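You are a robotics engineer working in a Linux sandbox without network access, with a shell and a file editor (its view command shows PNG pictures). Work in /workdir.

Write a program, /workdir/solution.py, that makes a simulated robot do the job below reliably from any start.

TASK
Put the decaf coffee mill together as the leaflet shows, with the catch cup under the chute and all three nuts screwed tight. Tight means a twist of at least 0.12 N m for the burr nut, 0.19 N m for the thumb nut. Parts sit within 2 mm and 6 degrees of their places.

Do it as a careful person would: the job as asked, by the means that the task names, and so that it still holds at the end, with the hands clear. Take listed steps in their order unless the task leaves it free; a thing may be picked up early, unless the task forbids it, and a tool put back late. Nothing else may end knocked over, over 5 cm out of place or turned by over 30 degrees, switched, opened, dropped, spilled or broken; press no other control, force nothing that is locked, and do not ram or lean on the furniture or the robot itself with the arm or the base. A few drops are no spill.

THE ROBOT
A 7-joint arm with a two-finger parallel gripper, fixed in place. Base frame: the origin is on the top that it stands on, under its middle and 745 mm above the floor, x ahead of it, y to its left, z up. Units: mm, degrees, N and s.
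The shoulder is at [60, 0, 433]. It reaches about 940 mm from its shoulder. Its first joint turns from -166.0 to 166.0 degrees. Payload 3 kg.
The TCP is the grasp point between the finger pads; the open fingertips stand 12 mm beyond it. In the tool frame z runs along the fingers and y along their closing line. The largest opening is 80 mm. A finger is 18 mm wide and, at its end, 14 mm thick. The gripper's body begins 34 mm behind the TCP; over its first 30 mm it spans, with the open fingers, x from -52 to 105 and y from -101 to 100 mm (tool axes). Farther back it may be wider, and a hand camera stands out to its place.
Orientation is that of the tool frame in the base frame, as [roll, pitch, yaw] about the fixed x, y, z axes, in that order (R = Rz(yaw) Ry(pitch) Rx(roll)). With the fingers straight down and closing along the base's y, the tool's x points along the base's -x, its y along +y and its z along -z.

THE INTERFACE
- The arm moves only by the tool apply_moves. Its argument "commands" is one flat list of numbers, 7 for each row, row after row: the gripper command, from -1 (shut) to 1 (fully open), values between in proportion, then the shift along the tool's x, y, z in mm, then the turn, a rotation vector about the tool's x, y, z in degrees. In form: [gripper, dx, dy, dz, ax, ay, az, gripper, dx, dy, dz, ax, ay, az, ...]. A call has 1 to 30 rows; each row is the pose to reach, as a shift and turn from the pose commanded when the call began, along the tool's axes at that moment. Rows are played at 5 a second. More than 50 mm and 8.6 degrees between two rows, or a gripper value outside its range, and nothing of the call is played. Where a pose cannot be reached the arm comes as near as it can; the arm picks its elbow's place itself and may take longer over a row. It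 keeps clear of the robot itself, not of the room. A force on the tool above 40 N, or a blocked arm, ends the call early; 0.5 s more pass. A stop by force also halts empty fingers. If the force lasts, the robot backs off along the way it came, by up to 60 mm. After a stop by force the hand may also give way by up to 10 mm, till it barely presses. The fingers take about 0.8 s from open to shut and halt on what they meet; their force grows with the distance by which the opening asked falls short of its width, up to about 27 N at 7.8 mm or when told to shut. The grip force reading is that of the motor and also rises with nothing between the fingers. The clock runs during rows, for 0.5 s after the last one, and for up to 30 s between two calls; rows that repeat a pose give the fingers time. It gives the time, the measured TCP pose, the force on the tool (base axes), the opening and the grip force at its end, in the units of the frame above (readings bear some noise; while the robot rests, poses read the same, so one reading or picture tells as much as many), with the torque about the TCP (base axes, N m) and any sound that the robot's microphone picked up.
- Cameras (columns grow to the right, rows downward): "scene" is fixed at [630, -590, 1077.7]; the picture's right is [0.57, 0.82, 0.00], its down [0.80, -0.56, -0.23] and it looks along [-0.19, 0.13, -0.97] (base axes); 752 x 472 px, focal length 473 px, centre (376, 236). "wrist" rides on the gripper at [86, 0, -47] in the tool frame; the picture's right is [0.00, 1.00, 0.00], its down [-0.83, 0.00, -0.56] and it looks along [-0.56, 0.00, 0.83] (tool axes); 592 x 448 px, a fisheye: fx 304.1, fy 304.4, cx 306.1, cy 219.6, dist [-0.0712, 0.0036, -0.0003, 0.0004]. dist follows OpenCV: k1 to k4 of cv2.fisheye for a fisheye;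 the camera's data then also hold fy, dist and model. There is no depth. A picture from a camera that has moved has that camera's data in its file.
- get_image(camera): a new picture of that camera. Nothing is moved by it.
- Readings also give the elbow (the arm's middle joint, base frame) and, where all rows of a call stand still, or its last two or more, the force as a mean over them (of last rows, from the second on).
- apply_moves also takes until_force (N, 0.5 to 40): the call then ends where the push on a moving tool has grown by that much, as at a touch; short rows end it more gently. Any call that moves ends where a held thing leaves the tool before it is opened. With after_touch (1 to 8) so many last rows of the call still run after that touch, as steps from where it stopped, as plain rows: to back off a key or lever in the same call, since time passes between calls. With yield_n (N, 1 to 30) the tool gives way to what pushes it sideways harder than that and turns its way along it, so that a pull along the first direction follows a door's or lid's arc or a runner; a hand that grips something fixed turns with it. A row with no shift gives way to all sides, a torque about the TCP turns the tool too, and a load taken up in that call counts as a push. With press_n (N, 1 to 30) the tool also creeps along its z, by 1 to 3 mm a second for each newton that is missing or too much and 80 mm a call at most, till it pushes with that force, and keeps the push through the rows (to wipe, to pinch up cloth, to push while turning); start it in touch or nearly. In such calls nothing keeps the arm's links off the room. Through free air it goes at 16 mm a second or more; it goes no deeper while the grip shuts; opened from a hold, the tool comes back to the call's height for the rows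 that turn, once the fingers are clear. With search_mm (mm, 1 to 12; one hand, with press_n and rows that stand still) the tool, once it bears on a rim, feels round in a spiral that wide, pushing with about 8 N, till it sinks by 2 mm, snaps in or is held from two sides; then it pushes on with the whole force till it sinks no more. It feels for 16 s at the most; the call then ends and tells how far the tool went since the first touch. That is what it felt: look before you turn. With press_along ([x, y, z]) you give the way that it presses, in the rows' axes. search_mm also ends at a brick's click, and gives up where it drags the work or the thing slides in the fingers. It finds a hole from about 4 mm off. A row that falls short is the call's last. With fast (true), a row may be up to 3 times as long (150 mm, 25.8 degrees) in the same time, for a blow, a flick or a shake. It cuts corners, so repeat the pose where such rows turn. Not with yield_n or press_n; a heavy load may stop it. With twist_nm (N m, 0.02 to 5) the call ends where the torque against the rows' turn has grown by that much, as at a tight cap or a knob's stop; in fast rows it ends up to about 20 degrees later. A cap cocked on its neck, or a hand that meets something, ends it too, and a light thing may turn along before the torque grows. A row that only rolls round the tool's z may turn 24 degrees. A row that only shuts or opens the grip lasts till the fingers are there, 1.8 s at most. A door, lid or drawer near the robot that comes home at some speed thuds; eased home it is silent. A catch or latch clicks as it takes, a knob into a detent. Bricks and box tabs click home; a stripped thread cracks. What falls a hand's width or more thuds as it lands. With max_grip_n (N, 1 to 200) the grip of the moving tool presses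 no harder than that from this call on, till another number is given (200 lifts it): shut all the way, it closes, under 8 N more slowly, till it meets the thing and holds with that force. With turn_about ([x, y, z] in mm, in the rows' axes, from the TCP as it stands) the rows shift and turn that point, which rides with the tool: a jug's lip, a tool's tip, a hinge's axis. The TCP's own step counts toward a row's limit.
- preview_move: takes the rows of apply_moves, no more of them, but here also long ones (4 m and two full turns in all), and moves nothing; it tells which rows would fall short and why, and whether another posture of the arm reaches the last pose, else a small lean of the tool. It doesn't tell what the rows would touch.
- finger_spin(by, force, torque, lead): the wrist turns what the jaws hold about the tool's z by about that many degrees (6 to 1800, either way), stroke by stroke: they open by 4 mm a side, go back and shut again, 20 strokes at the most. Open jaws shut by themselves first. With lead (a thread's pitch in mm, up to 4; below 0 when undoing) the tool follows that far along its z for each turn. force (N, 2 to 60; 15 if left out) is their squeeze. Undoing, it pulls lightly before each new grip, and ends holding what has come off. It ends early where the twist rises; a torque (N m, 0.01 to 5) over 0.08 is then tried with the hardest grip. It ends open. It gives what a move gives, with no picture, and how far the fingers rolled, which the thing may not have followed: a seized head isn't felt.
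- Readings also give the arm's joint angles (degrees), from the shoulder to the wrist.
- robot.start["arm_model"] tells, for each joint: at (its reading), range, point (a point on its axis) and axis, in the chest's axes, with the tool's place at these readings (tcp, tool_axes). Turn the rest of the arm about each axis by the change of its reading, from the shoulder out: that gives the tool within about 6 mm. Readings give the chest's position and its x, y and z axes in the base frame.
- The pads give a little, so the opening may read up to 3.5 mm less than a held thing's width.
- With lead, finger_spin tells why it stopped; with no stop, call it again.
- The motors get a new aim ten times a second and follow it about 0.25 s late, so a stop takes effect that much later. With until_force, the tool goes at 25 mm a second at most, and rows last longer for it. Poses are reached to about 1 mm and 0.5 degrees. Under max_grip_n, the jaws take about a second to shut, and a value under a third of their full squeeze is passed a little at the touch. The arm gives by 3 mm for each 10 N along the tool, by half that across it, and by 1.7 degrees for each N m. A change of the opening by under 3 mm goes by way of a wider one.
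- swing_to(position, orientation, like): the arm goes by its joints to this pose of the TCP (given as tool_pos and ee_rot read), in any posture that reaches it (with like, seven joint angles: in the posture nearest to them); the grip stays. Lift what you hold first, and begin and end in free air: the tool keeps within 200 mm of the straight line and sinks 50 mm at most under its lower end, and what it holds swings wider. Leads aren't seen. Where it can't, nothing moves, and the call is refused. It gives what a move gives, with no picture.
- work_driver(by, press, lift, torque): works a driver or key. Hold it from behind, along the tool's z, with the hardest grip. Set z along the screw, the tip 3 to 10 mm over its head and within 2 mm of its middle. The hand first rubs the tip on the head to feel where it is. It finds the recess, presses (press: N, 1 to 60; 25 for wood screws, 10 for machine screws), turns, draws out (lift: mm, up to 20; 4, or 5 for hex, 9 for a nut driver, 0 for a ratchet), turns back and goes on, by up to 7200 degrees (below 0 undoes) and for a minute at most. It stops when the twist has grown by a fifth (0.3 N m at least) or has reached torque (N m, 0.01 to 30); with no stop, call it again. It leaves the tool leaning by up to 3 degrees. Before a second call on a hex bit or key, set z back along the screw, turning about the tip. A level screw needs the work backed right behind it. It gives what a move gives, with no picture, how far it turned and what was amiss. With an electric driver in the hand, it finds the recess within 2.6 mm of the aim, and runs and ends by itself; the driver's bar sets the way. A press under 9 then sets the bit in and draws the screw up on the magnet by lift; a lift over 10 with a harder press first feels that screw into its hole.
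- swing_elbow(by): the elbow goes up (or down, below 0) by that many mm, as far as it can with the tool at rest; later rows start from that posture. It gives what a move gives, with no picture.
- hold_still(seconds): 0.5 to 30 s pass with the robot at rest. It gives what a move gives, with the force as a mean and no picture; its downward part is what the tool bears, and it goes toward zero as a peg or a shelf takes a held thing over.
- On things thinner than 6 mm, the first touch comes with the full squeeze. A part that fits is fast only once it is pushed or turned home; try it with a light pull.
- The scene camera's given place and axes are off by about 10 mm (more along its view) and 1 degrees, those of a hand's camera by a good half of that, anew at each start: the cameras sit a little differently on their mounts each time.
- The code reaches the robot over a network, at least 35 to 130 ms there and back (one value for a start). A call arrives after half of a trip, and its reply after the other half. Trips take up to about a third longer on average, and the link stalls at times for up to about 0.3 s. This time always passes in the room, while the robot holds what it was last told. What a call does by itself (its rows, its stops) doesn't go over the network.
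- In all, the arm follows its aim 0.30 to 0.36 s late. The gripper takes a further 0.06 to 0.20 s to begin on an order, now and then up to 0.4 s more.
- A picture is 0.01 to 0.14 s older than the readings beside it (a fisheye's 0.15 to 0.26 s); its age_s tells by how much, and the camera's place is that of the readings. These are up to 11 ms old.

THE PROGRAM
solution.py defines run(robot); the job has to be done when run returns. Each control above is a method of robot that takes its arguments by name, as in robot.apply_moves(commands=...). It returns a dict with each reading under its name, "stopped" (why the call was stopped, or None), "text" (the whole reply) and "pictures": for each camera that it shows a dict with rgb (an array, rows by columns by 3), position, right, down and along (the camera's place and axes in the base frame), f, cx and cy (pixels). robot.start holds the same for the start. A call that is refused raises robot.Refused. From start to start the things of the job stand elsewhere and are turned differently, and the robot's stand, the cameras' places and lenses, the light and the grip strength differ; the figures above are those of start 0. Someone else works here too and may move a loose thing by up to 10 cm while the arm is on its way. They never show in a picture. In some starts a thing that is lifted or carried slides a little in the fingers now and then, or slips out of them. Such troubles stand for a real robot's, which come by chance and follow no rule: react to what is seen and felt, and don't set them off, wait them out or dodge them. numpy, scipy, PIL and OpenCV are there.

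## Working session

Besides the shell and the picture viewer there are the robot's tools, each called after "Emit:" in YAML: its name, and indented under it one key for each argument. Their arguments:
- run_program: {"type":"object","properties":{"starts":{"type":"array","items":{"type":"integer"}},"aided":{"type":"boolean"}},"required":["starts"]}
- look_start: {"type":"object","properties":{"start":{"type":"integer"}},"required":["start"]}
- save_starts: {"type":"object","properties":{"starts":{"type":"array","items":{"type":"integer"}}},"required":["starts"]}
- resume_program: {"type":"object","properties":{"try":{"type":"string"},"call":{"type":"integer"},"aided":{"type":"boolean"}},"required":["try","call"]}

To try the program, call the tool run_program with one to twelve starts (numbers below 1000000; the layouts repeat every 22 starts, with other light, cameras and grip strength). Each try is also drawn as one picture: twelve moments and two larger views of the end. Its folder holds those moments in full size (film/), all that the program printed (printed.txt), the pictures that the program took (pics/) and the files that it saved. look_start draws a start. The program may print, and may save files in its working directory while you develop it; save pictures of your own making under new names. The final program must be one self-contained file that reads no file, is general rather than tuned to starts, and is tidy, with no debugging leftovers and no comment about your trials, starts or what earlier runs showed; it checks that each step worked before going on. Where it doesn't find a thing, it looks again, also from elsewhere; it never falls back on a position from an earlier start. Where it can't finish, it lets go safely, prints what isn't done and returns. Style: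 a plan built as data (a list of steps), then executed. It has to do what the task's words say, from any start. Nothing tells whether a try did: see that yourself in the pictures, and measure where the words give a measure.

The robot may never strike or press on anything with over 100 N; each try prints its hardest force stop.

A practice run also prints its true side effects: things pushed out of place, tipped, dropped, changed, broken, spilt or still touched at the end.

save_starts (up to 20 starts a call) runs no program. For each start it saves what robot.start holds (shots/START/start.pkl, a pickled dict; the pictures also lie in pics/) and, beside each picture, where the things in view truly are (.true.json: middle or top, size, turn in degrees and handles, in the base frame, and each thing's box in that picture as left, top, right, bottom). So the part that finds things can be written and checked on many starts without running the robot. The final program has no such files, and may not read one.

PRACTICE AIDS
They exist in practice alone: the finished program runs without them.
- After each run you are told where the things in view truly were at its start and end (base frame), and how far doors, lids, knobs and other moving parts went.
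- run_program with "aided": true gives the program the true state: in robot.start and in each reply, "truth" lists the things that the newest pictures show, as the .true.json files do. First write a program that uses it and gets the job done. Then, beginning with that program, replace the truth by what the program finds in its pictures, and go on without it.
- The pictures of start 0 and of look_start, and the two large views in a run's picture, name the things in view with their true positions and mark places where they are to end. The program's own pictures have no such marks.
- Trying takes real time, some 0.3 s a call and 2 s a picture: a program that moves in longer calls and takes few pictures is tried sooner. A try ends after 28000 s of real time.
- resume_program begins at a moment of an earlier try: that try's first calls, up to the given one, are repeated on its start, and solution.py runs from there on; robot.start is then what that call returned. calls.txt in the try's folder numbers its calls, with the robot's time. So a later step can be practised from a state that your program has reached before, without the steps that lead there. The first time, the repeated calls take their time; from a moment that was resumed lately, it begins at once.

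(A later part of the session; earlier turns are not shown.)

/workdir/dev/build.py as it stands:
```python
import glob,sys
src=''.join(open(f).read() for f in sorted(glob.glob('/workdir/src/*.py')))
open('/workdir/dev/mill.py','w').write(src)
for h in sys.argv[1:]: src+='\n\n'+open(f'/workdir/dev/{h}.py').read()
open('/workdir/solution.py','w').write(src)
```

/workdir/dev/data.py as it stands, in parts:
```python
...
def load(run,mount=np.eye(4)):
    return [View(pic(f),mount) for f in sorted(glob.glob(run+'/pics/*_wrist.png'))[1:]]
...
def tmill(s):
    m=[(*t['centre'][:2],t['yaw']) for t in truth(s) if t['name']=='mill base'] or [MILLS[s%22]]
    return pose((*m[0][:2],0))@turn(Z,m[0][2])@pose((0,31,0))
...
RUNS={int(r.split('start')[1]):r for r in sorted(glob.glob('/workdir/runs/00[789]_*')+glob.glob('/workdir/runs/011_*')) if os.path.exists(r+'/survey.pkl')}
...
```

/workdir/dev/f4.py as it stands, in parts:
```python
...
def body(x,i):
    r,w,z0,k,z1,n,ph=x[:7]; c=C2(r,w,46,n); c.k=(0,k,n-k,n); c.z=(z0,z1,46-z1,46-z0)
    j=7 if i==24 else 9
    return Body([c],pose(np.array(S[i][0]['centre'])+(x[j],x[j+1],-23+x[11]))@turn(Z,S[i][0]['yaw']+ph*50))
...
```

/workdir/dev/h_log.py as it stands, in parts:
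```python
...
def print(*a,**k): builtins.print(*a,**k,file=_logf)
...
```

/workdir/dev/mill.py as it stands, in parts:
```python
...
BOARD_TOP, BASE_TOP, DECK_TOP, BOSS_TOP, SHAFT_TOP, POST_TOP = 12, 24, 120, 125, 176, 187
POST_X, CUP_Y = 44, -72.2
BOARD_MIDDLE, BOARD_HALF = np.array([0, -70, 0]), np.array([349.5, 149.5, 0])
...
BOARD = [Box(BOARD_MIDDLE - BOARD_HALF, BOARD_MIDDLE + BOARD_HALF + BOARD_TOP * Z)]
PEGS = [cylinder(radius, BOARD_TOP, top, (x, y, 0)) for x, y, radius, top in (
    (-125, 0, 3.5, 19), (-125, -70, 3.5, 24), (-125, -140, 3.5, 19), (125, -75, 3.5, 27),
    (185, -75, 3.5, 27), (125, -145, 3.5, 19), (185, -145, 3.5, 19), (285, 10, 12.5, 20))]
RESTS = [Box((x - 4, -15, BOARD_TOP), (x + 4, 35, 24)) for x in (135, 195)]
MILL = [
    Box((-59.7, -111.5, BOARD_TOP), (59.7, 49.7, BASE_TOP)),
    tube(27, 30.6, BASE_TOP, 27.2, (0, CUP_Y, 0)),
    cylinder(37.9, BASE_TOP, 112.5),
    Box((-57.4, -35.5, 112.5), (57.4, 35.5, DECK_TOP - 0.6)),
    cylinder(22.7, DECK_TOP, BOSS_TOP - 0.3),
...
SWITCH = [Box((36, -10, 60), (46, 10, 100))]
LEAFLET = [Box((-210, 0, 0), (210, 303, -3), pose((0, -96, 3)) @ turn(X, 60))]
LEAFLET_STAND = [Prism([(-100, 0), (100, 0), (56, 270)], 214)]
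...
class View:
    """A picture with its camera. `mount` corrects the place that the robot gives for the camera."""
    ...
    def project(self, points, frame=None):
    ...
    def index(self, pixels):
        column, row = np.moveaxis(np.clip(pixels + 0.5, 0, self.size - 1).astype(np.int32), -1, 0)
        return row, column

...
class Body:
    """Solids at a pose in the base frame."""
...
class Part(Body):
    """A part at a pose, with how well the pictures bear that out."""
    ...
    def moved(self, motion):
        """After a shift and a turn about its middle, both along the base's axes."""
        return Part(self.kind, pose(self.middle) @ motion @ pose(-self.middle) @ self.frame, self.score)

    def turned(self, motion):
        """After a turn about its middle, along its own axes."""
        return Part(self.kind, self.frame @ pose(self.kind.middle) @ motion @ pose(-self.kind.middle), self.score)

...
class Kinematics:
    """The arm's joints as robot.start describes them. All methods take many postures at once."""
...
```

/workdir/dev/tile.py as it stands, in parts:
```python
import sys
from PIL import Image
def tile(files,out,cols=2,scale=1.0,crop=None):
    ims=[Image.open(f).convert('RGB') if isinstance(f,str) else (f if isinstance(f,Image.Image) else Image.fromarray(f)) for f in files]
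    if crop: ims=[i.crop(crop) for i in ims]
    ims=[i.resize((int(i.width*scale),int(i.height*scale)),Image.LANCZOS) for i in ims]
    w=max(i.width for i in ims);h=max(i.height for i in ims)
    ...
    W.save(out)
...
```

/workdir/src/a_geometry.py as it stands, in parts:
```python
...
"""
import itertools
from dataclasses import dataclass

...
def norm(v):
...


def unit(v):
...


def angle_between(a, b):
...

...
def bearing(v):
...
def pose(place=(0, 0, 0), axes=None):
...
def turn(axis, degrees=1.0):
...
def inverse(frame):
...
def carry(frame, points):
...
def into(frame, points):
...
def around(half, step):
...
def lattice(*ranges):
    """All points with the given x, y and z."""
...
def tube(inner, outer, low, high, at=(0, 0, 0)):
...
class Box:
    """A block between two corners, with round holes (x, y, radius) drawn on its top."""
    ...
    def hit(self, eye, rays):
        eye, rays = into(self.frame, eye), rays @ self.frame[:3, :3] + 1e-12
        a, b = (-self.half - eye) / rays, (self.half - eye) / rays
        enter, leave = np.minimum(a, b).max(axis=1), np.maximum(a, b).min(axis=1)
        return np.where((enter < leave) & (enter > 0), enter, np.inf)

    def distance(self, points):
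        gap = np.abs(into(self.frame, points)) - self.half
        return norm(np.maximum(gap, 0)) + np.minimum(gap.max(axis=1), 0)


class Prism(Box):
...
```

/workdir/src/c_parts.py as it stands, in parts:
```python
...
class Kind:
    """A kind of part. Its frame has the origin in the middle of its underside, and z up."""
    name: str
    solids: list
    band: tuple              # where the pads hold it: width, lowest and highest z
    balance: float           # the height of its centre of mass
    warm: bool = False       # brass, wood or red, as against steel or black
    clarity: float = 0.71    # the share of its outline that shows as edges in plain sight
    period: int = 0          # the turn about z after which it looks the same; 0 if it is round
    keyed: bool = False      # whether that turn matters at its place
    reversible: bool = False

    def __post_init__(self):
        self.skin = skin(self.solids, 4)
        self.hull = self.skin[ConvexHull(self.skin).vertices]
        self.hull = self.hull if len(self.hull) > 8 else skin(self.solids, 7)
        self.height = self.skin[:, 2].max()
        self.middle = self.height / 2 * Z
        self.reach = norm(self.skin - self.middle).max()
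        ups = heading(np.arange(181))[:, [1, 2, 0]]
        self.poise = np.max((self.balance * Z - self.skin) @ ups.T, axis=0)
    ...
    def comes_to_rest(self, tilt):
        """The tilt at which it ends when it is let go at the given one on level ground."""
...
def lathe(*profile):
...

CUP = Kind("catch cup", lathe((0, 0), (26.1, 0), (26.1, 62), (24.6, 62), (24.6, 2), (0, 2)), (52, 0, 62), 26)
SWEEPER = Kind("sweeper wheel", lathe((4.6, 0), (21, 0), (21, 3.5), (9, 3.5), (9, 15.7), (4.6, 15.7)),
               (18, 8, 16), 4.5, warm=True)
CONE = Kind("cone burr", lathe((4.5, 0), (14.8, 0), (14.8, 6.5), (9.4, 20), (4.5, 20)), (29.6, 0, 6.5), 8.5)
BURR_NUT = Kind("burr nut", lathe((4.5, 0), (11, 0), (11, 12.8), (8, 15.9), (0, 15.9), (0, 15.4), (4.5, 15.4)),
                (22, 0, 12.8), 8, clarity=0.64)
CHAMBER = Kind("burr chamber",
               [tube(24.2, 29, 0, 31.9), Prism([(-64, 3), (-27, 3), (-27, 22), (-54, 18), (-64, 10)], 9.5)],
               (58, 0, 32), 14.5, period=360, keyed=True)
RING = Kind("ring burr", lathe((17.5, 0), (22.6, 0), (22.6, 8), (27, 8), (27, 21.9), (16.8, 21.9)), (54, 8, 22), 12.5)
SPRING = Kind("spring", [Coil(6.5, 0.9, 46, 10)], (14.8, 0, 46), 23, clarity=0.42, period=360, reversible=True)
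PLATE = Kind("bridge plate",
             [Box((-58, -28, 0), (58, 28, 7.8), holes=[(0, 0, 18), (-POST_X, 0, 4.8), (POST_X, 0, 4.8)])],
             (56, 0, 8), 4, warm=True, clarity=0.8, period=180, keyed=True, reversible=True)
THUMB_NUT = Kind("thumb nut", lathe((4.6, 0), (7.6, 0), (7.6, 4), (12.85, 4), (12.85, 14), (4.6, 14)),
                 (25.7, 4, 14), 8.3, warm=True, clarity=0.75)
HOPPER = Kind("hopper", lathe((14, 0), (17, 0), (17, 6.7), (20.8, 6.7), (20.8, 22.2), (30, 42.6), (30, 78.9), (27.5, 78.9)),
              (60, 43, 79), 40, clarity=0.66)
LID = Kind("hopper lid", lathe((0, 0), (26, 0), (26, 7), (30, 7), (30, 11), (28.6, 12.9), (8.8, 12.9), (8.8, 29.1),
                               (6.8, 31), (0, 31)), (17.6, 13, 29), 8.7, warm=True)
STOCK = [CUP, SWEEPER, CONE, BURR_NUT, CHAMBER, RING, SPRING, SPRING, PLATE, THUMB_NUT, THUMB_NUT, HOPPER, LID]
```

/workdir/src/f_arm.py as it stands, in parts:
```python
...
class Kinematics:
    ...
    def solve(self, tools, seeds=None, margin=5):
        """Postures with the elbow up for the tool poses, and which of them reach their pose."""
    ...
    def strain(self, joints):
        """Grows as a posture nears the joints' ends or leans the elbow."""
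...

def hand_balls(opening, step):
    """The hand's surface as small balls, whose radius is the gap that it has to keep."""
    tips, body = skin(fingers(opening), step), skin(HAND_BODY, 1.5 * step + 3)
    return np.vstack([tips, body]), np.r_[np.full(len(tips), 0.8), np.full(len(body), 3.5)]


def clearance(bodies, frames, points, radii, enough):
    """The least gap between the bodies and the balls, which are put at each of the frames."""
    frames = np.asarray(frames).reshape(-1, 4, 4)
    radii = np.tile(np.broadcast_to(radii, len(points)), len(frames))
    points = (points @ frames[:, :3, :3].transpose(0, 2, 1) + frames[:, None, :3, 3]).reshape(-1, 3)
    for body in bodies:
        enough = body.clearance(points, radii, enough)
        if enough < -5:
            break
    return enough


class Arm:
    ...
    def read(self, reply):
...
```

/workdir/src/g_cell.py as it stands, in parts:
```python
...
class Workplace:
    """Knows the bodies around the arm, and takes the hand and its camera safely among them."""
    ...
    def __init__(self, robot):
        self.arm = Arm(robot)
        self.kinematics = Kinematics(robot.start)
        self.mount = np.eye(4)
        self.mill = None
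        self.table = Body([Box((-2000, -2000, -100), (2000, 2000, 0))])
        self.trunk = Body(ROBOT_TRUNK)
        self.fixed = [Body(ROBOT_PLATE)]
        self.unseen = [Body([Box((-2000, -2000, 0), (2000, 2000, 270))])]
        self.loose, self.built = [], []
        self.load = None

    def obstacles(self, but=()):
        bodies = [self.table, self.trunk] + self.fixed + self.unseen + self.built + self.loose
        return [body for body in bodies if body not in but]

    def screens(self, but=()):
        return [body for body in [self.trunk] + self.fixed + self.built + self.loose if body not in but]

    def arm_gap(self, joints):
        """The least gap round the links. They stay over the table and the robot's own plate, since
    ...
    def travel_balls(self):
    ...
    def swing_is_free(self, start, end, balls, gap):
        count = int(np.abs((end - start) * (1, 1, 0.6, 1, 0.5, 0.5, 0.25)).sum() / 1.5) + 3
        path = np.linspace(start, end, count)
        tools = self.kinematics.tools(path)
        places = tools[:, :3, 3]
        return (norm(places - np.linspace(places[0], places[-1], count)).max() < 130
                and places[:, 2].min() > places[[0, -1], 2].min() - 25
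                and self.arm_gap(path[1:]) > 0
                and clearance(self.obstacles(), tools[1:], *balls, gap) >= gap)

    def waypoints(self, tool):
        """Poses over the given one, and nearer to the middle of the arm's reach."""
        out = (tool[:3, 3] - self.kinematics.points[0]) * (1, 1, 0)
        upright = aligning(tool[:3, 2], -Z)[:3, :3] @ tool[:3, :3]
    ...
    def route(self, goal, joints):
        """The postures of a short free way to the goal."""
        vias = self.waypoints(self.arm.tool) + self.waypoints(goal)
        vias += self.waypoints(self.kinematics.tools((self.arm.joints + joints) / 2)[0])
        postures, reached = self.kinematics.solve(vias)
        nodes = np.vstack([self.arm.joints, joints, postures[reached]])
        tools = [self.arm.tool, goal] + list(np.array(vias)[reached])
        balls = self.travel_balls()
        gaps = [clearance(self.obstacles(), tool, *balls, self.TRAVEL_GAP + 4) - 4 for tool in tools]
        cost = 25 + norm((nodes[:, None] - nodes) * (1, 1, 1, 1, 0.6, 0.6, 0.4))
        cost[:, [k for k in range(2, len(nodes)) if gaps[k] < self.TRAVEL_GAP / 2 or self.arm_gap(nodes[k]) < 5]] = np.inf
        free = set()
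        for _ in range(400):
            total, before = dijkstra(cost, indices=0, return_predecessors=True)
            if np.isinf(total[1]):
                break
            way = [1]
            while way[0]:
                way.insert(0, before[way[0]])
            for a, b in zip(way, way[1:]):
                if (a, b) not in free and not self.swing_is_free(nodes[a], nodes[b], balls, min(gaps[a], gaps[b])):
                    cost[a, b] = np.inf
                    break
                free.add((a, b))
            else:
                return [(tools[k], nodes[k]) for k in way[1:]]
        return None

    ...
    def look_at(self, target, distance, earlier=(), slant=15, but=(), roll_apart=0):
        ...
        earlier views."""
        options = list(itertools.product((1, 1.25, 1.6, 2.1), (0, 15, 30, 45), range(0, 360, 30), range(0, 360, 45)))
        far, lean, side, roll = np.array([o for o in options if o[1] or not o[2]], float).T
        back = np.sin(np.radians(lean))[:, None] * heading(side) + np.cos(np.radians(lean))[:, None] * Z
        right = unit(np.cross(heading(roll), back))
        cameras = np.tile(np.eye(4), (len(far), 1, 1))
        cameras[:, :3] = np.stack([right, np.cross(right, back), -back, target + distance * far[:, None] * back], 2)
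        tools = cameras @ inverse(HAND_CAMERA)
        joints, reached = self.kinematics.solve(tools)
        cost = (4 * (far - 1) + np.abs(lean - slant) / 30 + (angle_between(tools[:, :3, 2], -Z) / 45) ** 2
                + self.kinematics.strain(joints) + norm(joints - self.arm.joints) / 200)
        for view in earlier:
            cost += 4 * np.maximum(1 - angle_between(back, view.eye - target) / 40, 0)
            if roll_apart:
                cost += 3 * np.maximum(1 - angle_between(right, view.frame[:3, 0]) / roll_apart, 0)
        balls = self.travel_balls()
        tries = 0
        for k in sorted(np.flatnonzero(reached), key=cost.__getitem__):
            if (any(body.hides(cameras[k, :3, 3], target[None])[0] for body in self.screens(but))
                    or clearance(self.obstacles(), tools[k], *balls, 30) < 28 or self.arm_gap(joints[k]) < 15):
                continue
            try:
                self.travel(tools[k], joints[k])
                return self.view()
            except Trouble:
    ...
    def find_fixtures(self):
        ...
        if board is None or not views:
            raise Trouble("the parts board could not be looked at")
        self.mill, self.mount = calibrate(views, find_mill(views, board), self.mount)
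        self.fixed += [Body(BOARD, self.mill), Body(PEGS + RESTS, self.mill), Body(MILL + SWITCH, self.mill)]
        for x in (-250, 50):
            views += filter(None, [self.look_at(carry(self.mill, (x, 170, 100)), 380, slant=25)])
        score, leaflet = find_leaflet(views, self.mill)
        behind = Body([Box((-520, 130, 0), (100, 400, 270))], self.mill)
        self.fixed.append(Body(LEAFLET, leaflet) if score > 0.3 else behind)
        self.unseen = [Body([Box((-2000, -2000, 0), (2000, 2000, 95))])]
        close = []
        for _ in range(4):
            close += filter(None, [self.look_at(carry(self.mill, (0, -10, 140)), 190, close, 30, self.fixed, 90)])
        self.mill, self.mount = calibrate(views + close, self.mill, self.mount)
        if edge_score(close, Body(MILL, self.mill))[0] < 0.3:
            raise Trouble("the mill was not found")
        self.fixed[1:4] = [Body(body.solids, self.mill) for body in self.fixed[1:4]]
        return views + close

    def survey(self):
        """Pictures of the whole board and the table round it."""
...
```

```bash
cd /workdir; python3 - <<'E'
s=open('src/c_parts.py').read()
s=s.replace('''lathe((14, 0), (17, 0), (17, 6.7), (20.8, 6.7), (20.8, 22.2), (30, 42.6), (30, 78.9), (27.5, 78.9)),
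              (60, 43, 79), 40, clarity=0.66)''','''lathe((0, 0), (17, 0), (17, 6.7), (20.8, 6.7), (20.8, 22.2), (30, 42.6), (30, 78.9),
                              (27.5, 78.9), (0, 1)), (60, 43, 79), 40, clarity=0.62)''')
for a,b in (("(52, 0, 62)",None),("(18, 8, 16)","[(18, 8, 16), (42, 0, 3.5)]"),("(29.6, 0, 6.5)",None),("(22, 0, 12.8)",None),("(58, 0, 32)",None),("(54, 8, 22)",None),("(14.8, 0, 46)",None),("(56, 0, 8)",None),("(25.7, 4, 14)",None),("(60, 43, 79)",None),("(17.6, 13, 29)","[(17.6, 13, 29), (60, 7, 11)]")):
    assert a in s; s=s.replace(a,b or f"[{a}]")
s=s.replace("    band: tuple              #","    bands: list              #")
s=s.replace("    reversible: bool = False\n","    reversible: bool = False\n    extras: tuple = ()       # solids that the fingers keep out of, but that have no outline\n")
s=s.replace("4.5, warm=True)","4.5, warm=True, extras=(tube(9, 20.5, 3, 8),))")
open('src/c_parts.py','w').write(s)

s=open('src/g_cell.py').read()
s=s.replace('''        self.unseen = [Body([Box((-2000, -2000, 0), (2000, 2000, 270))])]
''','''        self.unseen = 270
''').replace("self.fixed + self.unseen + self.built","self.fixed + self.built")
s=s.replace('''        self.unseen = [Body([Box((-2000, -2000, 0), (2000, 2000, 95))])]
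''','''        self.unseen = 95
''')
s=s.replace('''        places = tools[:, :3, 3]
        return (norm(places - np.linspace(places[0], places[-1], count)).max() < 130
''','''        places = tools[:, :3, 3]
        abroad = np.minimum(norm((places - places[0])[:, :2]), norm((places - places[-1])[:, :2])) > 40
        if self.load is not None:
            forward = -into(self.mill, places)[:, 1]
            if forward.max() > max(forward[0], forward[-1], 200) + 5:
                return False
        return (norm(places - np.linspace(places[0], places[-1], count)).max() < 130
                and np.all(lowest(tools[abroad], balls[0]) > self.unseen)
''')
s=s.replace('''        joints, reached = self.kinematics.solve(tools)
        cost = (4''','''        balls = self.travel_balls()
        joints, reached = self.kinematics.solve(tools)
        reached &= lowest(tools, balls[0]) > self.unseen + 10
        cost = (4''').replace('''        balls = self.travel_balls()
        tries = 0''','''        tries = 0''')
s=s.replace("Body(LEAFLET, leaflet) if","Body(LEAFLET_STAND, leaflet) if")
open('src/g_cell.py','w').write(s)
s=open('src/f_arm.py').read()
s=s.replace('''def hand_balls(''','''@functools.lru_cache(maxsize=64)
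def hand_balls(''')
s=s.replace('''def clearance(bodies,''','''def lowest(frames, points):
    """For each frame, the height of the lowest of the points."""
    return (frames[:, 2, :3] @ points.T).min(axis=1) + frames[:, 2, 3]


def clearance(bodies,''')
open('src/f_arm.py','w').write(s)
s=open('src/a_geometry.py').read()
s=s.replace("import itertools\n","import functools\nimport itertools\n")
open('src/a_geometry.py','w').write(s)
E
cat > src/h_grasp.py <<'E'


# ---------------------------------------------------------------------------------------------
# Choosing how to take a part
# ---------------------------------------------------------------------------------------------

@dataclass
class Hold:
    """A way to hold a part: the tool's pose in the part's frame."""
    tool: np.ndarray
    width: float
    lean: float
    coaxial: bool
    cost: float


@dataclass
class Access:
    """A straight way for the hand from a hovering pose down to a tool pose."""
    tool: np.ndarray
    hover: np.ndarray
    joints: np.ndarray
    opening: float
    cost: float


def pad_contact(tool, band):
    """The length along which the pads touch the band."""
    line = into(tool, np.arange(band[1] + 0.25, band[2], 0.5)[:, None] * Z)
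    return 0.5 * np.sum((np.abs(line[:, 0]) <= 9) & (np.abs(line[:, 2] - 3) <= 9))


@functools.cache
def holds(kind):
    """All ways to hold a part, the firmest first."""
    found, bulk = [], [Body(kind.solids + list(kind.extras))]
    spins = range(0, 360, 15) if kind.keyed and kind.period == 360 else [0]
    leans = range(-180, 180, 15 if kind.keyed else 5)
    for band, spin, lean, aside in itertools.product(kind.bands, spins, leans, (0, 3.5, 7)):
        width, low, high = band
        if aside and not 30 <= abs(lean) <= 150:
            continue
        for height in np.arange(low + 10.5 - 18, high + 8, 1.5 if high - low < 15 else 3):
            tool = turn(Z, spin) @ pose((-aside * np.sign(lean), 0, height)) @ turn(X, 180) @ turn(Y, lean) @ pose(-3 * Z)
            contact = pad_contact(tool, band)
            if contact >= min(4.5, high - low) and clearance(bulk, tool, *hand_balls(width + 3, 4), 1) > 0.3:
                cost = 6 / min(contact, 15) + abs(height - kind.balance) / 80 + aside / 10 + abs(lean) / 200
                found.append(Hold(tool, width, lean, not lean and not aside, cost + kind.bands.index(band)))
    return sorted(found, key=lambda hold: hold.cost)


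def likenesses(part):
    """The poses at which the part would be the same as it is."""
    kind = part.kind
    if not kind.keyed and 3 < part.tilt < 177:
        part = part.turned(turn(Z, bearing(part.frame[2])))
    return np.array([part.frame @ pose(kind.middle) @ turn(X, flip) @ turn(Z, spin) @ pose(-kind.middle)
                     for spin in range(0, 360, kind.period if kind.keyed else 15)
                     for flip in ((0, 180) if kind.reversible else (0,))])


class Planner:
    """Finds holds and ways of access that are free and within the arm's reach."""

    def __init__(self, workplace):
        self.workplace, self.kinematics = workplace, workplace.kinematics

    def access(self, frames, tool, width, part, rise, picking, limit=np.inf):
        """The best access to a part that is held by `tool`, at any of the frames."""
        tools = frames @ tool
        points, radii = hand_balls(width + 6, 30)
        slant, roll = angle_between(tools[:, :3, 2], -Z), np.abs(angle_between(tools[:, :3, 1], Z) - 90)
        costs = (slant / 45) ** 2 + (roll / 25) ** 2
        keep = (slant < 62) & (roll < 30) & (costs < limit) & (lowest(tools, points) > 1)
        if not keep.any():
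            return None
        frames, tools, costs = frames[keep], tools[keep], costs[keep]
        obstacles, best = self.workplace.obstacles([part]), None
        keep = [clearance(obstacles, tool, points, radii, 1) > 0 for tool in tools]
        if not any(keep):
            return None
        frames, tools = frames[keep], tools[keep]
        joints, reached = self.kinematics.solve(tools)
        costs = costs[keep] + self.kinematics.strain(joints)
        for k in sorted(np.flatnonzero(reached), key=costs.__getitem__):
            if costs[k] >= limit:
                break
            ways = [Z] + [-tools[k, :3, 2]] * int(picking and tools[k, 2, 2] > -0.99)
            for (way, detour), play in itertools.product(zip(ways, (0, 0.3)), (16, 7) if picking else (9, 5)):
                found = self.approach(Part(part.kind, frames[k]), tools[k], joints[k], rise * way,
                                      min(width + play, 80), obstacles, picking)
                if found is not None:
                    found.cost += costs[k] + detour + 0.5 * (play < 8)
                    if found.cost < limit:
                        best, limit = found, found.cost
                    break
        return best

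    def approach(self, part, tool, joints, way, opening, obstacles, picking):
        """The access along that way, if it is free."""
        balls = hand_balls(opening, 4)
        if clearance(obstacles, tool, *balls, 1) < 0.3:
            return None
        shifts = np.array([pose(share * way) for share in np.linspace(0, 1, int(norm(way) / 9) + 2)])
        beside = [body for body in obstacles if body is not self.workplace.table and body.solids is not BOARD]
        room = clearance(beside, shifts @ tool, *balls, 10)
        if (room < 0.3 or clearance([part], shifts[1:] @ tool, *balls, 1) < 0.3
                or picking and clearance(beside, shifts[1:] @ part.frame, part.kind.skin, 0, 1) < -1.5):
            return None
        postures, reached = self.kinematics.solve(shifts[[0, -1]] @ tool, joints)
        if not reached.all() or np.ptp(postures, axis=0).max() > 40 or self.workplace.arm_gap(postures) < 3:
            return None
        return Access(tool, shifts[-1] @ tool, postures[1], opening, 0.8 * (1 - room / 10) ** 2)

    def cheapest(self, part, candidates, place):
        """The best hold with its access to the part and the one that `place` gives for it."""
        best, limit, frames = None, np.inf, likenesses(part)
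        for hold in candidates:
            if hold.cost >= limit:
                break
            pick = self.access(frames, hold.tool, hold.width, part, 45, True, limit - hold.cost)
            put = pick and place(hold, limit - hold.cost - pick.cost)
            if put:
                best, limit = (hold, pick, put), hold.cost + pick.cost + put.cost - 0.1
        return best

    def direct(self, part, seat, rise, coaxial):
        """How to take the part straight to its seat."""
        frames = likenesses(seat)
        return self.cheapest(part, [hold for hold in holds(part.kind) if abs(hold.lean) <= 60 and hold.coaxial >= coaxial],
                             lambda hold, limit: self.access(frames, hold.tool, hold.width, part, rise, False, limit))

    def parking_places(self, part):
        """Free places on the board, the roomiest first."""
        mill = self.workplace.mill
        others = [body for body in self.workplace.screens([part]) if body.solids is not BOARD]
        local = lattice(around(300, 20), around(100, 20), [0]).reshape(-1, 3)
        places = carry(mill, local + BOARD_MIDDLE + BOARD_TOP * Z)
        room = np.minimum([clearance(others, pose(place), np.array([8 * Z, 70 * Z]), 0, 110) for place in places],
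                          (BOARD_HALF - np.abs(local))[:, :2].min(axis=1))
        merit = room - np.abs(norm(places) - 540) / 8 - norm(places - part.middle) / 30 - 1e3 * (room < part.reach + 12)
        chosen = []
        while len(chosen) < 3:
            chosen.append(places[merit.argmax()])
            merit[norm(places - chosen[-1]) < 70] = -np.inf
        return chosen

    def parking(self, part, tool, width, places, limit=np.inf):
        """The access that sets a held part down on the board, as nearly upright as can be."""
        kind, best, options = part.kind, None, []
        for lean in range(-25, 51, 5):
            frame = turn(X, 180) @ turn(Y, lean) @ inverse(tool)
            tilt = angle_between(frame[:3, 2], Z)
            rest = kind.comes_to_rest(tilt)
            wrong = min(rest, 180 - rest) if kind.reversible else rest
            middle = carry(frame, kind.middle)
            frame = pose((-middle[0], -middle[1], -lowest(frame[None], kind.hull)[0])) @ frame
            options.append((wrong / 8 + abs(tilt - rest) / 4, frame))
        for (cost, frame), (rank, place) in itertools.product(sorted(options, key=lambda o: o[0]), enumerate(places)):
            frames = np.array([pose(place) @ turn(Z, yaw) @ frame for yaw in range(0, 360, 30)])
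            put = self.access(frames, tool, width, part, 45, False, limit - cost - 0.3 * rank)
            if put:
                put.cost += cost + 0.3 * rank
                best, limit = put, put.cost
        return best

    def by_parking(self, part):
        """How to take the part to where it can be taken better."""
        places = self.parking_places(part)
        return self.cheapest(part, holds(part.kind),
                             lambda hold, limit: self.parking(part, hold.tool, hold.width, places, limit))
E
cat > src/j_plan.py <<'E'


# ---------------------------------------------------------------------------------------------
# The plan
# ---------------------------------------------------------------------------------------------

@dataclass
class Step:
    """One part to put on. Places and heights are in the mill's frame."""
    words: str
    kind: Kind
    seat: tuple          # where the middle of its underside belongs
    entry: float         # the height at which its underside meets what guides it
    twist: float = 0     # for a nut: how tight it has to be, in N m


PLAN = [
    Step("set the catch cup into its ring", CUP, (0, CUP_Y, BASE_TOP), 28),
    Step("slide the sweeper wheel onto the shaft", SWEEPER, (0, 0, BOSS_TOP), SHAFT_TOP),
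    Step("slide the cone burr onto the shaft", CONE, (0, 0, 141), SHAFT_TOP),
    Step("screw the burr nut onto the shaft", BURR_NUT, (0, 0, 161), SHAFT_TOP, twist=0.12),
    Step("set the burr chamber on, its chute over the cup", CHAMBER, (0, 0, DECK_TOP), 177),
    Step("set the ring burr into the chamber", RING, (0, 0, 144), 177),
    Step("slide a spring onto the left post", SPRING, (-POST_X, 0, DECK_TOP), POST_TOP),
    Step("slide a spring onto the right post", SPRING, (POST_X, 0, DECK_TOP), POST_TOP),
    Step("slide the bridge plate onto both posts", PLATE, (0, 0, 166), POST_TOP),
    Step("screw a thumb nut onto the left post", THUMB_NUT, (-POST_X, 0, 174), POST_TOP, twist=0.19),
    Step("screw a thumb nut onto the right post", THUMB_NUT, (POST_X, 0, 174), POST_TOP, twist=0.19),
    Step("set the hopper into the bridge plate", HOPPER, (0, 0, 167), 177),
    Step("put the lid on the hopper", LID, (0, 0, 239), 246),
]
E
python3 dev/build.py; cat >> dev/data.py <<'E'
class Fake:
    def __init__(s,k): s.start=pickle.load(open(f'/workdir/shots/{k}/start.pkl','rb'))
def world(s):
    d=pickle.load(open(RUNS[s]+'/survey.pkl','rb')); M=d['mill']; W=Workplace(Fake(s)); W.mill=M; W.unseen=95
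    W.fixed+=[Body(BOARD,M),Body(PEGS+RESTS,M),Body(MILL+SWITCH,M),Body(LEAFLET_STAND,d['leaflet'])]
    W.loose=[Part(STOCK[x[1]],x[2]) for x in pickle.load(open('/workdir/v/gt.pkl','rb')) if x[0]==s]
    return W
E
cat > dev/g1.py <<'E'
from data import *
from multiprocessing import Pool
def lean(T): return int(round(90-angle_between(T[:3,0],Z)))
def go(W,a,load=None):
    W.load=load; r=W.route(a.hover,a.joints); W.arm.tool,W.arm.joints=a.hover,a.joints
    return '' if r else ' NOROUTE'
def f(s):
    W=world(s); P=Planner(W); out=f'{s}:'; t0=time.process_time()
    for st in PLAN:
        part=[p for p in W.loose if p.kind is st.kind][0]; seat=Part(st.kind,W.mill@pose(st.seat)); t=time.process_time(); o=''; tilt=part.tilt
        for _ in range(4):
            r=P.direct(part,seat,st.entry-st.seat[2]+25,st.twist>0); d=bool(r)
            r=r or P.by_parking(part)
            if not r: o+=' NONE'; break
            h,a,b=r; W.arm.opening=a.opening; o+=go(W,a); W.loose.remove(part); o+=go(W,b,Part(st.kind,inverse(h.tool)))
            c=h.cost+a.cost+b.cost
            if d:
                if c>float(sys.argv[2]) or o: o+=f' h{h.lean}/{h.cost:.1f} pick{lean(a.tool)}/{a.cost:.1f} put{lean(b.tool)}/{b.cost:.1f}'
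                break
            p=Part(st.kind,b.tool@inverse(h.tool)); rest=st.kind.comes_to_rest(p.tilt); o+=f' park({lean(a.tool)}/{a.cost:.1f},{lean(b.tool)})->{p.tilt:.0f}/{rest}'
            p=p.moved(turn(unit(np.cross(Z,p.frame[:3,2])),rest-p.tilt)); part=p.moved(pose((12-lowest(p.frame[None],p.kind.hull)[0])*Z)); W.loose.append(part)
        W.built.append(seat); t=time.process_time()-t
        if o or t>15: out+=f' [{st.kind.name} {tilt:.0f}{o} {t:.0f}s]'
    print(out,f'{time.process_time()-t0:.0f}s',flush=True)
if __name__=='__main__':
    t=time.time(); print([len(holds(k)) for k in dict.fromkeys(STOCK)],time.time()-t)
    with Pool(2) as p: p.map(f,eval(sys.argv[1]),1)
E
cd dev; timeout 550 python3 g1.py "[11,0,8,6]" 0
```

```text
[2551, 1766, 1838, 2566, 7055, 2672, 2950, 320, 2222, 1391, 1938] 16.227937936782837
11: [catch cup 0 h-20/0.8 pick-20/0.2 put-20/0.6 12s] [sweeper wheel 0 h0/1.1 pick0/0.0 put0/0.5 3s] [cone burr 0 h0/1.2 pick0/0.5 put0/0.0 3s] [burr nut 0 park(-5/0.0,-5)->0/0 h0/0.6 pick0/0.0 put0/0.2 8s] [burr chamber 0 h0/0.5 pick0/0.0 put0/0.6 17s] [ring burr 0 h20/0.5 pick20/0.2 put20/0.8 83s] [spring 0 h0/0.6 pick0/0.0 put0/0.1 17s] [spring 0 h0/0.6 pick0/0.0 put0/0.3 12s] [bridge plate 0 NONE 14s] [thumb nut 0 h0/0.7 pick0/0.0 put0/0.3 3s] [thumb nut 0 park(50/2.0,50)->0/0 h0/0.7 pick0/0.0 put0/0.6 10s] [hopper 0 h-25/0.7 pick-25/0.7 put-25/0.3 17s] [hopper lid 0 h0/0.6 pick0/0.2 put0/0.1 2s] 201s
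0: [catch cup 20 h-30/0.7 pick-10/0.1 put-30/0.7 11s] [sweeper wheel 25 h0/1.1 pick25/0.4 put0/0.5 4s] [cone burr 38 h5/1.2 pick43/1.0 put5/0.1 5s] [burr nut 0 h0/0.6 pick0/0.0 put0/0.2 2s] [burr chamber 13 park(-2/0.0,-15)->0/0 h0/0.5 pick0/0.0 put0/0.5 71s] [ring burr 0 h20/0.5 pick20/0.2 put20/0.7 81s] [spring 0 h0/0.6 pick0/0.3 put0/0.1 19s] [spring 0 h-25/0.7 pick-25/0.9 put-25/1.0 32s] [bridge plate 0 NONE 13s] [thumb nut 0 h0/0.7 pick0/0.0 put0/0.3 3s] [thumb nut 0 NONE 1s] [hopper 0 h-20/0.7 pick-20/1.1 put-20/0.2 26s] [hopper lid 0 h0/0.6 pick0/0.1 put0/0.1 2s] 268s
6: [catch cup 0 h-20/0.8 pick-20/0.2 put-20/0.4 45s] [sweeper wheel 0 h0/1.1 pick0/0.0 put0/0.5 5s] [cone burr 0 h0/1.2 pick0/0.7 put0/0.1 3s] [burr nut 180 park(55/1.6,-25)->100/90 park(-5/0.0,50)->35/0 h0/0.6 pick0/0.0 put0/0.2 100s] [burr chamber 17 h0/0.5 pick14/0.3 put0/0.6 13s] [ring burr 0 h0/0.4 pick0/0.0 put0/0.6 29s] [spring 0 h0/0.6 pick0/0.0 put0/0.1 19s] [spring 0 h0/0.6 pick0/0.0 put0/0.3 21s] [bridge plate 0 h0/0.8 pick0/0.6 put0/0.3 5s] [thumb nut 0 h0/0.7 pick0/0.2 put0/0.3 4s] [thumb nut 32 h0/1.0 pick32/0.5 put0/0.4 2s] [hopper 0 h0/0.5 pick0/0.0 put0/0.1 1s] [hopper lid 0 h0/0.6 pick0/0.0 put0/0.2 2s] 247s
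```

```bash
cd /workdir; python3 - <<'E'
s=open('src/a_geometry.py').read()
s=s.replace('''        return np.where((enter < leave) & (enter > 0), enter, np.inf)


class Coil''','''        return np.where((enter < leave) & (enter > 0), enter, np.inf)

    def distance(self, points):
        return np.maximum(super().distance(points), np.max(into(self.frame, points) @ self.normals.T - self.levels, axis=1))


class Coil''')
open('src/a_geometry.py','w').write(s)
s=open('src/c_parts.py').read()
s=s.replace("    extras: tuple","    grips: tuple = ((0, 0),)  # the turns about z and the shifts along x at which it can be held\n    extras: tuple")
s=s.replace("14.5, period=360, keyed=True)","14.5, period=360, keyed=True, grips=tuple((spin, 0) for spin in range(0, 360, 15)))")
s=s.replace("keyed=True, reversible=True)","keyed=True, reversible=True,\n             grips=((0, 0), (0, 14), (0, -14)))")
open('src/c_parts.py','w').write(s)
s=open('src/h_grasp.py').read()
i=s.index("    spins = range(0, 360, 15) if kind.keyed"); j=s.index("def likenesses")
s=s[:i]+'''    leans = range(-180, 180, 15 if len(kind.grips) > 3 else 5)
    for band, (spin, shift), lean, aside in itertools.product(kind.bands, kind.grips, leans, (0, 3.5, 7)):
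        width, low, high = band
        if aside and (width > 30 or not 30 <= abs(lean) <= 150):
            continue
        for height in np.arange(low - 7.5, high + 8, np.clip((high - low) // 3 / 2, 1.5, 4)):
            tool = pose((-aside * np.sign(lean), 0, height)) @ turn(X, 180) @ turn(Y, lean) @ pose(-3 * Z)
            contact = pad_contact(tool, band)
            tool = turn(Z, spin) @ pose(shift * X) @ tool
            if contact >= min(4.5, high - low) and clearance(bulk, tool, *hand_balls(width + 3, 4), 1) > 0.3:
                cost = (8 / min(contact, 15) + np.hypot(height - kind.balance, 2 * shift) / 80 + aside / 10
                        + abs(lean) / 200 + kind.bands.index(band))
                found.append(Hold(tool, width, lean, not lean and not aside, cost))
    return found


'''+s[j:]
s=s.replace('"""All ways to hold a part, the firmest first."""','"""All ways to hold a part; the firmer, the cheaper."""')
s=s.replace('''class Planner:''','''def awkwardness(tools):
    """Grows as the fingers point less straight down, and as they close less level."""
    slant, roll = angle_between(tools[..., :3, 2], -Z), np.abs(angle_between(tools[..., :3, 1], Z) - 90)
    return np.where((slant < 62) & (roll < 30), (slant / 45) ** 2 + (roll / 25) ** 2, np.inf)


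class Planner:''')
s=s.replace('''        slant, roll = angle_between(tools[:, :3, 2], -Z), np.abs(angle_between(tools[:, :3, 1], Z) - 90)
        costs = (slant / 45) ** 2 + (roll / 25) ** 2
        keep = (slant < 62) & (roll < 30) & (costs < limit) & (lowest(tools, points) > 1)
''','''        costs = awkwardness(tools)
        keep = (costs < limit) & (lowest(tools, points) > 1)
''')
i=s.index("    def cheapest"); j=s.index("    def parking_places")
s=s[:i]+'''    def cheapest(self, part, options):
        """The best of the options, each a hold with the frames at which the part may be put, how
        far the hand rises there and what that costs: the hold, the access to take and that to put."""
        best, limit, frames, picks = None, np.inf, likenesses(part), {}
        bounds = [(awkwardness(frames @ hold.tool).min(), awkwardness(goals @ hold.tool).min(), hold.cost + cost)
                  for hold, goals, _, cost in options]
        for k in np.argsort(np.sum(bounds, axis=1)):
            (hold, goals, rise, _), (_, least_put, cost) = options[k], bounds[k]
            if sum(bounds[k]) >= limit:
                break
            if hold not in picks:
                picks[hold] = self.access(frames, hold, part, 45, True, limit - hold.cost)
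            pick = picks[hold]
            put = pick and self.access(goals, hold, part, rise, False, limit - cost - pick.cost)
            if put:
                best, limit = (hold, pick, put), cost + pick.cost + put.cost - 0.15
            limit -= 0.01
        return best

    def direct(self, part, seat, rise, coaxial):
        """How to take the part straight to its seat."""
        goals = likenesses(seat)
        return self.cheapest(part, [(hold, goals, rise, 0) for hold in holds(part.kind)
                                    if abs(hold.lean) <= 60 and (hold.coaxial or not coaxial)])

'''+s[j:]
s=s.replace('''    def access(self, frames, tool, width, part, rise, picking, limit=np.inf):
        """The best access to a part that is held by `tool`, at any of the frames."""
        tools = frames @ tool
        points, radii = hand_balls(width + 6, 30)''','''    def access(self, frames, hold, part, rise, picking, limit=np.inf):
        """The best access for that hold, with the part at any of the frames."""
        tools = frames @ hold.tool
        points, radii = hand_balls(hold.width + 5, 12)''').replace("min(width + play, 80)","min(hold.width + play, 80)")
i=s.index("    def parking(self")
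s=s[:i]+'''    @staticmethod
    def parkings(kind, hold, places):
        """The options for setting a held part down; the more upright it ends, the cheaper."""
        spots = np.array([pose(place) @ yaw for place in places for yaw in YAWS])
        options = []
        for leaning in LEANS:
            frame = leaning @ inverse(hold.tool)
            tilt = angle_between(frame[:3, 2], Z)
            rest = kind.comes_to_rest(tilt)
            if abs(tilt - rest) < (22 if 90 in kind.rests else 65):
                frame = pose(-carry(frame, kind.middle) * (1, 1, 0) - lowest(frame[None], kind.hull) * Z) @ frame
                wrong = min(rest, 180 - rest) if kind.reversible else rest
                options.append((hold, spots @ frame, 45, wrong / 4 + abs(tilt - rest) / 4))
        return sorted(options, key=lambda option: option[3])[:3]

    def by_parking(self, part):
        """How to take the part to where it can be taken better."""
        places, frames = self.parking_places(part), likenesses(part)
        return self.cheapest(part, [option for hold in holds(part.kind) if awkwardness(frames @ hold.tool).min() < np.inf
                                    for option in self.parkings(part.kind, hold, places)])
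'''
s=s.replace('''@dataclass
class Hold:''','''YAWS = [turn(Z, yaw) for yaw in range(0, 360, 45)]
LEANS = [turn(X, 180) @ turn(Y, lean) for lean in range(-25, 51, 5)]


@dataclass(eq=False)
class Hold:''')
open('src/h_grasp.py','w').write(s)
E
python3 dev/build.py; cd dev; timeout 570 python3 g1.py "range(22)" 2.6
```

```text
[721, 888, 1838, 1924, 2243, 904, 2193, 1471, 2222, 360, 1140] 9.305205821990967
1: [cone burr 0 NONE 9s] [burr nut 0 park(-5/0.5,-5)->0/0 h0/0.7 pick0/0.0 put0/0.2 4s] [spring 0 35s] [bridge plate 0 NOROUTE h5/1.0 pick5/0.5 put5/0.2 3s] [thumb nut 0 park(-15/0.7,-15)->0/0 h0/0.8 pick0/0.0 put0/0.8 9s] 91s
0: [cone burr 38 h5/1.6 pick43/1.0 put5/0.1 2s] [burr chamber 13 park(-2/0.0,-15)->0/0 h0/0.7 pick0/0.0 put0/0.6 20s] [ring burr 0 16s] [spring 0 h-25/0.8 pick-25/0.9 put-25/1.1 15s] [thumb nut 0 NONE 2s] [hopper 0 17s] 105s
2: [sweeper wheel 0 h40/2.2 pick40/1.0 put40/1.3 4s] [cone burr 0 park(0/0.0,0)->0/0 park(0/0.0,0)->0/0 park(0/0.0,0)->0/0 park(0/0.0,0)->0/0 23s] [burr nut 0 park(0/0.3,0)->0/0 park(0/0.0,0)->0/0 park(0/0.0,0)->0/0 park(0/0.0,0)->0/0 8s] [burr chamber 0 15s] [ring burr 0 20s] [bridge plate 0 NONE 4s] [thumb nut 0 park(0/0.0,0)->0/0 park(0/0.0,0)->0/0 park(0/0.0,0)->0/0 park(0/0.0,0)->0/0 11s] 121s
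3: [sweeper wheel 0 h-5/1.8 pick-5/0.0 put-5/0.9 4s] [cone burr 0 park(0/0.0,0)->0/0 park(0/0.0,0)->0/0 park(0/0.0,0)->0/0 park(0/0.0,0)->0/0 20s] [burr nut 0 park(0/0.0,0)->0/0 park(0/0.0,0)->0/0 park(0/0.0,0)->0/0 park(0/0.0,0)->0/0 7s] [burr chamber 0 15s] [spring 0 h-20/0.8 pick-20/1.2 put-20/0.9 7s] [spring 90 h60/1.7 pick-30/0.4 put60/2.5 6s] [bridge plate 0 NONE 36s] [thumb nut 0 park(0/0.1,0)->0/0 park(0/0.0,0)->0/0 park(0/0.0,0)->0/0 park(0/0.0,0)->0/0 10s] 128s
4: [burr nut 0 park(-15/0.2,-15)->0/0 h0/0.7 pick0/0.0 put0/0.2 4s] 48s
5: [catch cup 90 park(5/0.0,5)->90/90 h-45/0.9 pick43/1.8 put-45/1.0 5s] [cone burr 0 NONE 9s] [bridge plate 0 NOROUTE NOROUTE h10/1.1 pick10/0.7 put10/0.4 6s] [thumb nut 180 park(-30/0.4,50)->100/90 park(-5/0.0,-5)->90/90 park(-20/0.2,50)->20/0 h0/0.8 pick0/0.0 put0/0.6 28s] [thumb nut 0 park(0/0.0,0)->0/0 park(0/0.0,0)->0/0 park(0/0.0,0)->0/0 park(0/0.0,0)->0/0 10s] 94s
6: [burr nut 180 park(-30/0.5,50)->100/90 park(-5/0.0,-5)->90/90 park(-30/0.4,50)->10/0 h0/0.7 pick0/0.0 put0/0.2 20s] 72s
7: [bridge plate 0 NONE 5s] [thumb nut 0 park(40/2.4,40)->0/0 h0/0.8 pick0/0.0 put0/0.5 6s] [thumb nut 28 NONE 4s] 55s
9: [spring 0 NOROUTE NOROUTE h-10/0.8 pick-10/0.5 put-10/0.4 11s] [bridge plate 0 NOROUTE h5/1.0 pick5/0.5 put5/0.2 5s] [thumb nut 0 park(10/0.3,10)->0/0 h0/0.8 pick0/0.0 put0/0.5 8s] [thumb nut 0 park(-20/0.4,-20)->0/0 h0/0.8 pick0/0.0 put0/0.8 6s] 63s
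8: [sweeper wheel 0 h40/2.2 pick40/0.8 put40/1.3 6s] [cone burr 0 NONE 7s] [burr nut 0 park(10/0.5,10)->0/0 park(0/0.0,0)->0/0 park(0/0.0,0)->0/0 park(0/0.0,0)->0/0 10s] [burr chamber 0 h15/1.9 pick15/0.1 put15/0.9 26s] [bridge plate 0 NONE 3s] [thumb nut 0 NONE 2s] [thumb nut 0 NONE 2s] 114s
10: 54s
11: [burr nut 0 park(-5/0.0,-5)->0/0 h0/0.7 pick0/0.0 put0/0.2 8s] [thumb nut 0 park(45/2.2,45)->0/0 h0/0.8 pick0/0.0 put0/0.8 10s] [hopper 0 22s] 86s
```

```bash
cd /workdir/dev; cat > g2.py <<'E'
from data import *
def show(s,kind,put,lean=0,idx=0):
    W=world(s); P=Planner(W); st=[x for x in PLAN if x.kind is kind][0]
    part=[p for p in W.loose if p.kind is kind][idx]; tgt=Part(kind,W.mill@pose(st.seat)) if put else part
    H=[h for h in holds(kind) if h.lean==lean and lowest(h.tool[None],hand_balls(h.width,4)[0])[0]>1.2]; h=min(H,key=lambda h:h.cost)
    print(s,kind.name,'at',tgt.frame[:3,3],into(W.mill,tgt.frame[:3,3]),tgt.tilt,h.tool[:3,3])
    for F in likenesses(tgt)[::1 if kind.keyed else 2]:
        T=F@h.tool
        if T[2,2]>0: continue
        q,ok=W.kinematics.solve([T,pose(60*Z)@T])
        cl=[(i,round(float(c),1)) for i,b in enumerate(W.obstacles([part])) if (c:=clearance([b],T,*hand_balls(h.width+7,4),5))<0.3]
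        print('  ',int(bearing(T[:3,0]@W.mill[:3,:3])),q[0].round().astype(int),ok,round(W.arm_gap(q),1),cl)
if __name__=='__main__':
    for a in sys.argv[1:]: eval(f'show({a})')
E
python3 g2.py 2,CONE,1 0,THUMB_NUT,0,0,1 7,PLATE,0 1,CONE,0
```

```text
2 cone burr at [368.01 -21.78 141.  ] [  0.   0. 141.] 0.0 [ 0.   0.  13.5]
   0 [-37   7  24 169 -32   5  64] [ True False] 38 []
   29 [-37   7  24 169 -32   5  34] [ True False] 38 []
   59 [-37   7  24 169 -32   5   4] [ True False] 38 [(5, -2.0)]
   90 [-37   7  24 169 -32   5 -26] [ True False] 38 [(5, -4.6)]
   120 [-37   7  24 169 -32   5 -56] [ True False] 38 [(5, -2.0)]
   150 [-37   7  24 169 -32   5 -86] [ True False] 38 []
   180 [ -37    7   24  169  -32    5 -116] [ True False] 38 []
   -150 [ -37    7   24  169  -32    5 -146] [ True False] 38 []
   -120 [ -37    7   24  169  -32    5 -176] [ True False] 38 [(5, -2.0)]
   -90 [ 29   7 -24 169  32   5 108] [ True False] 38 [(5, -4.6)]
   -59 [-24   7  14 169 -19   5 114] [False False] 38 [(5, -2.0)]
   -30 [-37   7  24 169 -32   5  94] [ True False] 38 []
0 thumb nut at [ 145.22 -370.9    -0.  ] [ 4.06 99.74 -0.  ] 0.0 [ 0.   0.  14.5]
   -90 [-77  42   0 147   0  -9 103] [ True  True] 4.0 [(5, -37.4)]
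   -60 [-77  42   0 147   0  -9  73] [ True  True] 4.0 [(3, -3.8), (5, -7.4)]
   -30 [-77  42   0 147   0  -9  43] [ True  True] 4.0 [(3, -6.7), (5, -25.7), (6, -18.1)]
   0 [-77  42   0 147   0  -9  13] [ True  True] 4.0 [(3, -6.7), (5, -40.1), (6, -32.2)]
   29 [-77  42   0 147   0  -9 -17] [ True  True] 4.1 [(3, -6.7), (5, -19.0), (6, -26.8)]
   59 [-77  42   0 147   0  -9 -47] [ True  True] -3.9 [(3, -3.8), (5, -4.2), (6, -8.2)]
   89 [-77  42   0 147   0  -9 -77] [ True  True] -7.3 [(6, -31.1)]
   119 [ -77   42    0  147    0   -9 -107] [ True  True] -3.9 [(3, -3.8), (5, -4.9), (6, -21.1)]
   149 [ -77   42    0  147    0   -9 -137] [ True  True] 4.0 [(3, -6.7), (5, -25.7), (6, -18.1)]
   179 [ -77   42    0  147    0   -9 -167] [ True  True] 4.0 [(3, -6.7), (5, -40.1), (6, -32.2)]
   -150 [ -77   42    0  147    0   -9 -197] [ True  True] 4.0 [(3, -6.7), (5, -19.0), (6, -26.8)]
   -120 [-78  42   5 146  22  -9 114] [ True  True] -2.3 [(3, -3.8), (5, -10.9)]
7 bridge plate at [260.37 234.84  24.  ] [164.85   9.91  24.  ] 8.537736462515939e-07 [ 0.   0.  13.5]
   -179 [  50   37    0  160    0  -17 -131] [ True  True] 38 [(5, -3.8), (14, -6.4)]
   0 [ 50  37   0 160   0 -17  49] [ True  True] 28.6 [(2, -6.9), (14, -6.4)]
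1 cone burr at [ 527.28 -218.89   12.  ] [-152.14   26.99   12.  ] 0.0 [ 0.   0.  13.5]
   -134 [ -26   45    0  125   -1   10 -204] [ True  True] -8.7 [(5, -3.5)]
   -104 [-19  45  -4 125  15  10 114] [ True  True] 0.5 [(5, -6.5), (7, -0.1)]
   -74 [-25  45   0 125   0  10  95] [ True  True] -8.3 [(5, -6.5)]
   -44 [-25  45   0 125   0  10  65] [ True  True] -8.3 []
   -14 [-25  45   0 125   0  10  35] [ True  True] -8.3 [(5, -0.5)]
   15 [-25  45   0 125   0  10   5] [ True  True] -8.3 [(5, -0.0), (7, 0.1)]
   45 [-25  45   0 125   0  10 -25] [ True  True] -8.3 [(5, -3.5)]
   75 [-25  45   0 125   0  10 -55] [ True  True] -8.3 [(5, -6.5)]
   105 [-25  45   0 125   0  10 -85] [ True  True] -8.3 [(5, -6.5)]
   135 [ -25   45    0  125    0   10 -115] [ True  True] -8.3 []
   165 [ -25   45    0  125    0   10 -145] [ True  True] -8.3 []
   -164 [ -25   45    0  125    0   10 -175] [ True  True] -8.3 [(7, 0.1)]
```

```bash
cd /workdir/dev; cat > g3.py <<'E'
from data import *
ims=[]
for s in (19,16,7,12):
    st=Fake(s).start; K=Kinematics(st); v=View(st['pictures']['scene']); q=np.array(st['joint angles']); B=K.balls(q)[0]
    im=v.rgb.copy()
    for i,(b,r) in enumerate(zip(B,K.ball_radii)):
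        if i<4: continue
        p=v.project(b); cv2.circle(im,(int(p[0]),int(p[1])),int(r*v.focal[0]/into(v.frame,b)[2]),(255,0,0) if i in(7,9,11) else (0,255,0) if i in (8,10,12) else (0,0,255),1)
    ims.append(im); print(q,K.axes[5])
tile(ims,'/workdir/v/a.png',2,0.9)
print([int(norm((tmill(s)[:3,3]-(60,0,0))[:2])) for s in range(22)])
E
python3 g3.py
```

```text
[ 19.2  -3.9   1.1 132.1   0.1  51.7  20.2] [-0.35  0.94  0.  ]
[ 31.5 -15.1   2.1 144.6   0.7  50.5  33.1] [-0.55  0.84  0.  ]
[ 24.4  -0.2   0.5 133.7   0.   46.5  24.9] [-0.42  0.91  0.  ]
[ 18.9 -25.4   2.4 149.6   1.2  55.8  20.4] [-0.35  0.94  0.  ]
[418, 389, 308, 311, 417, 347, 378, 439, 272, 389, 378, 389, 399, 418, 445, 399, 491, 445, 325, 343, 431, 445]
```

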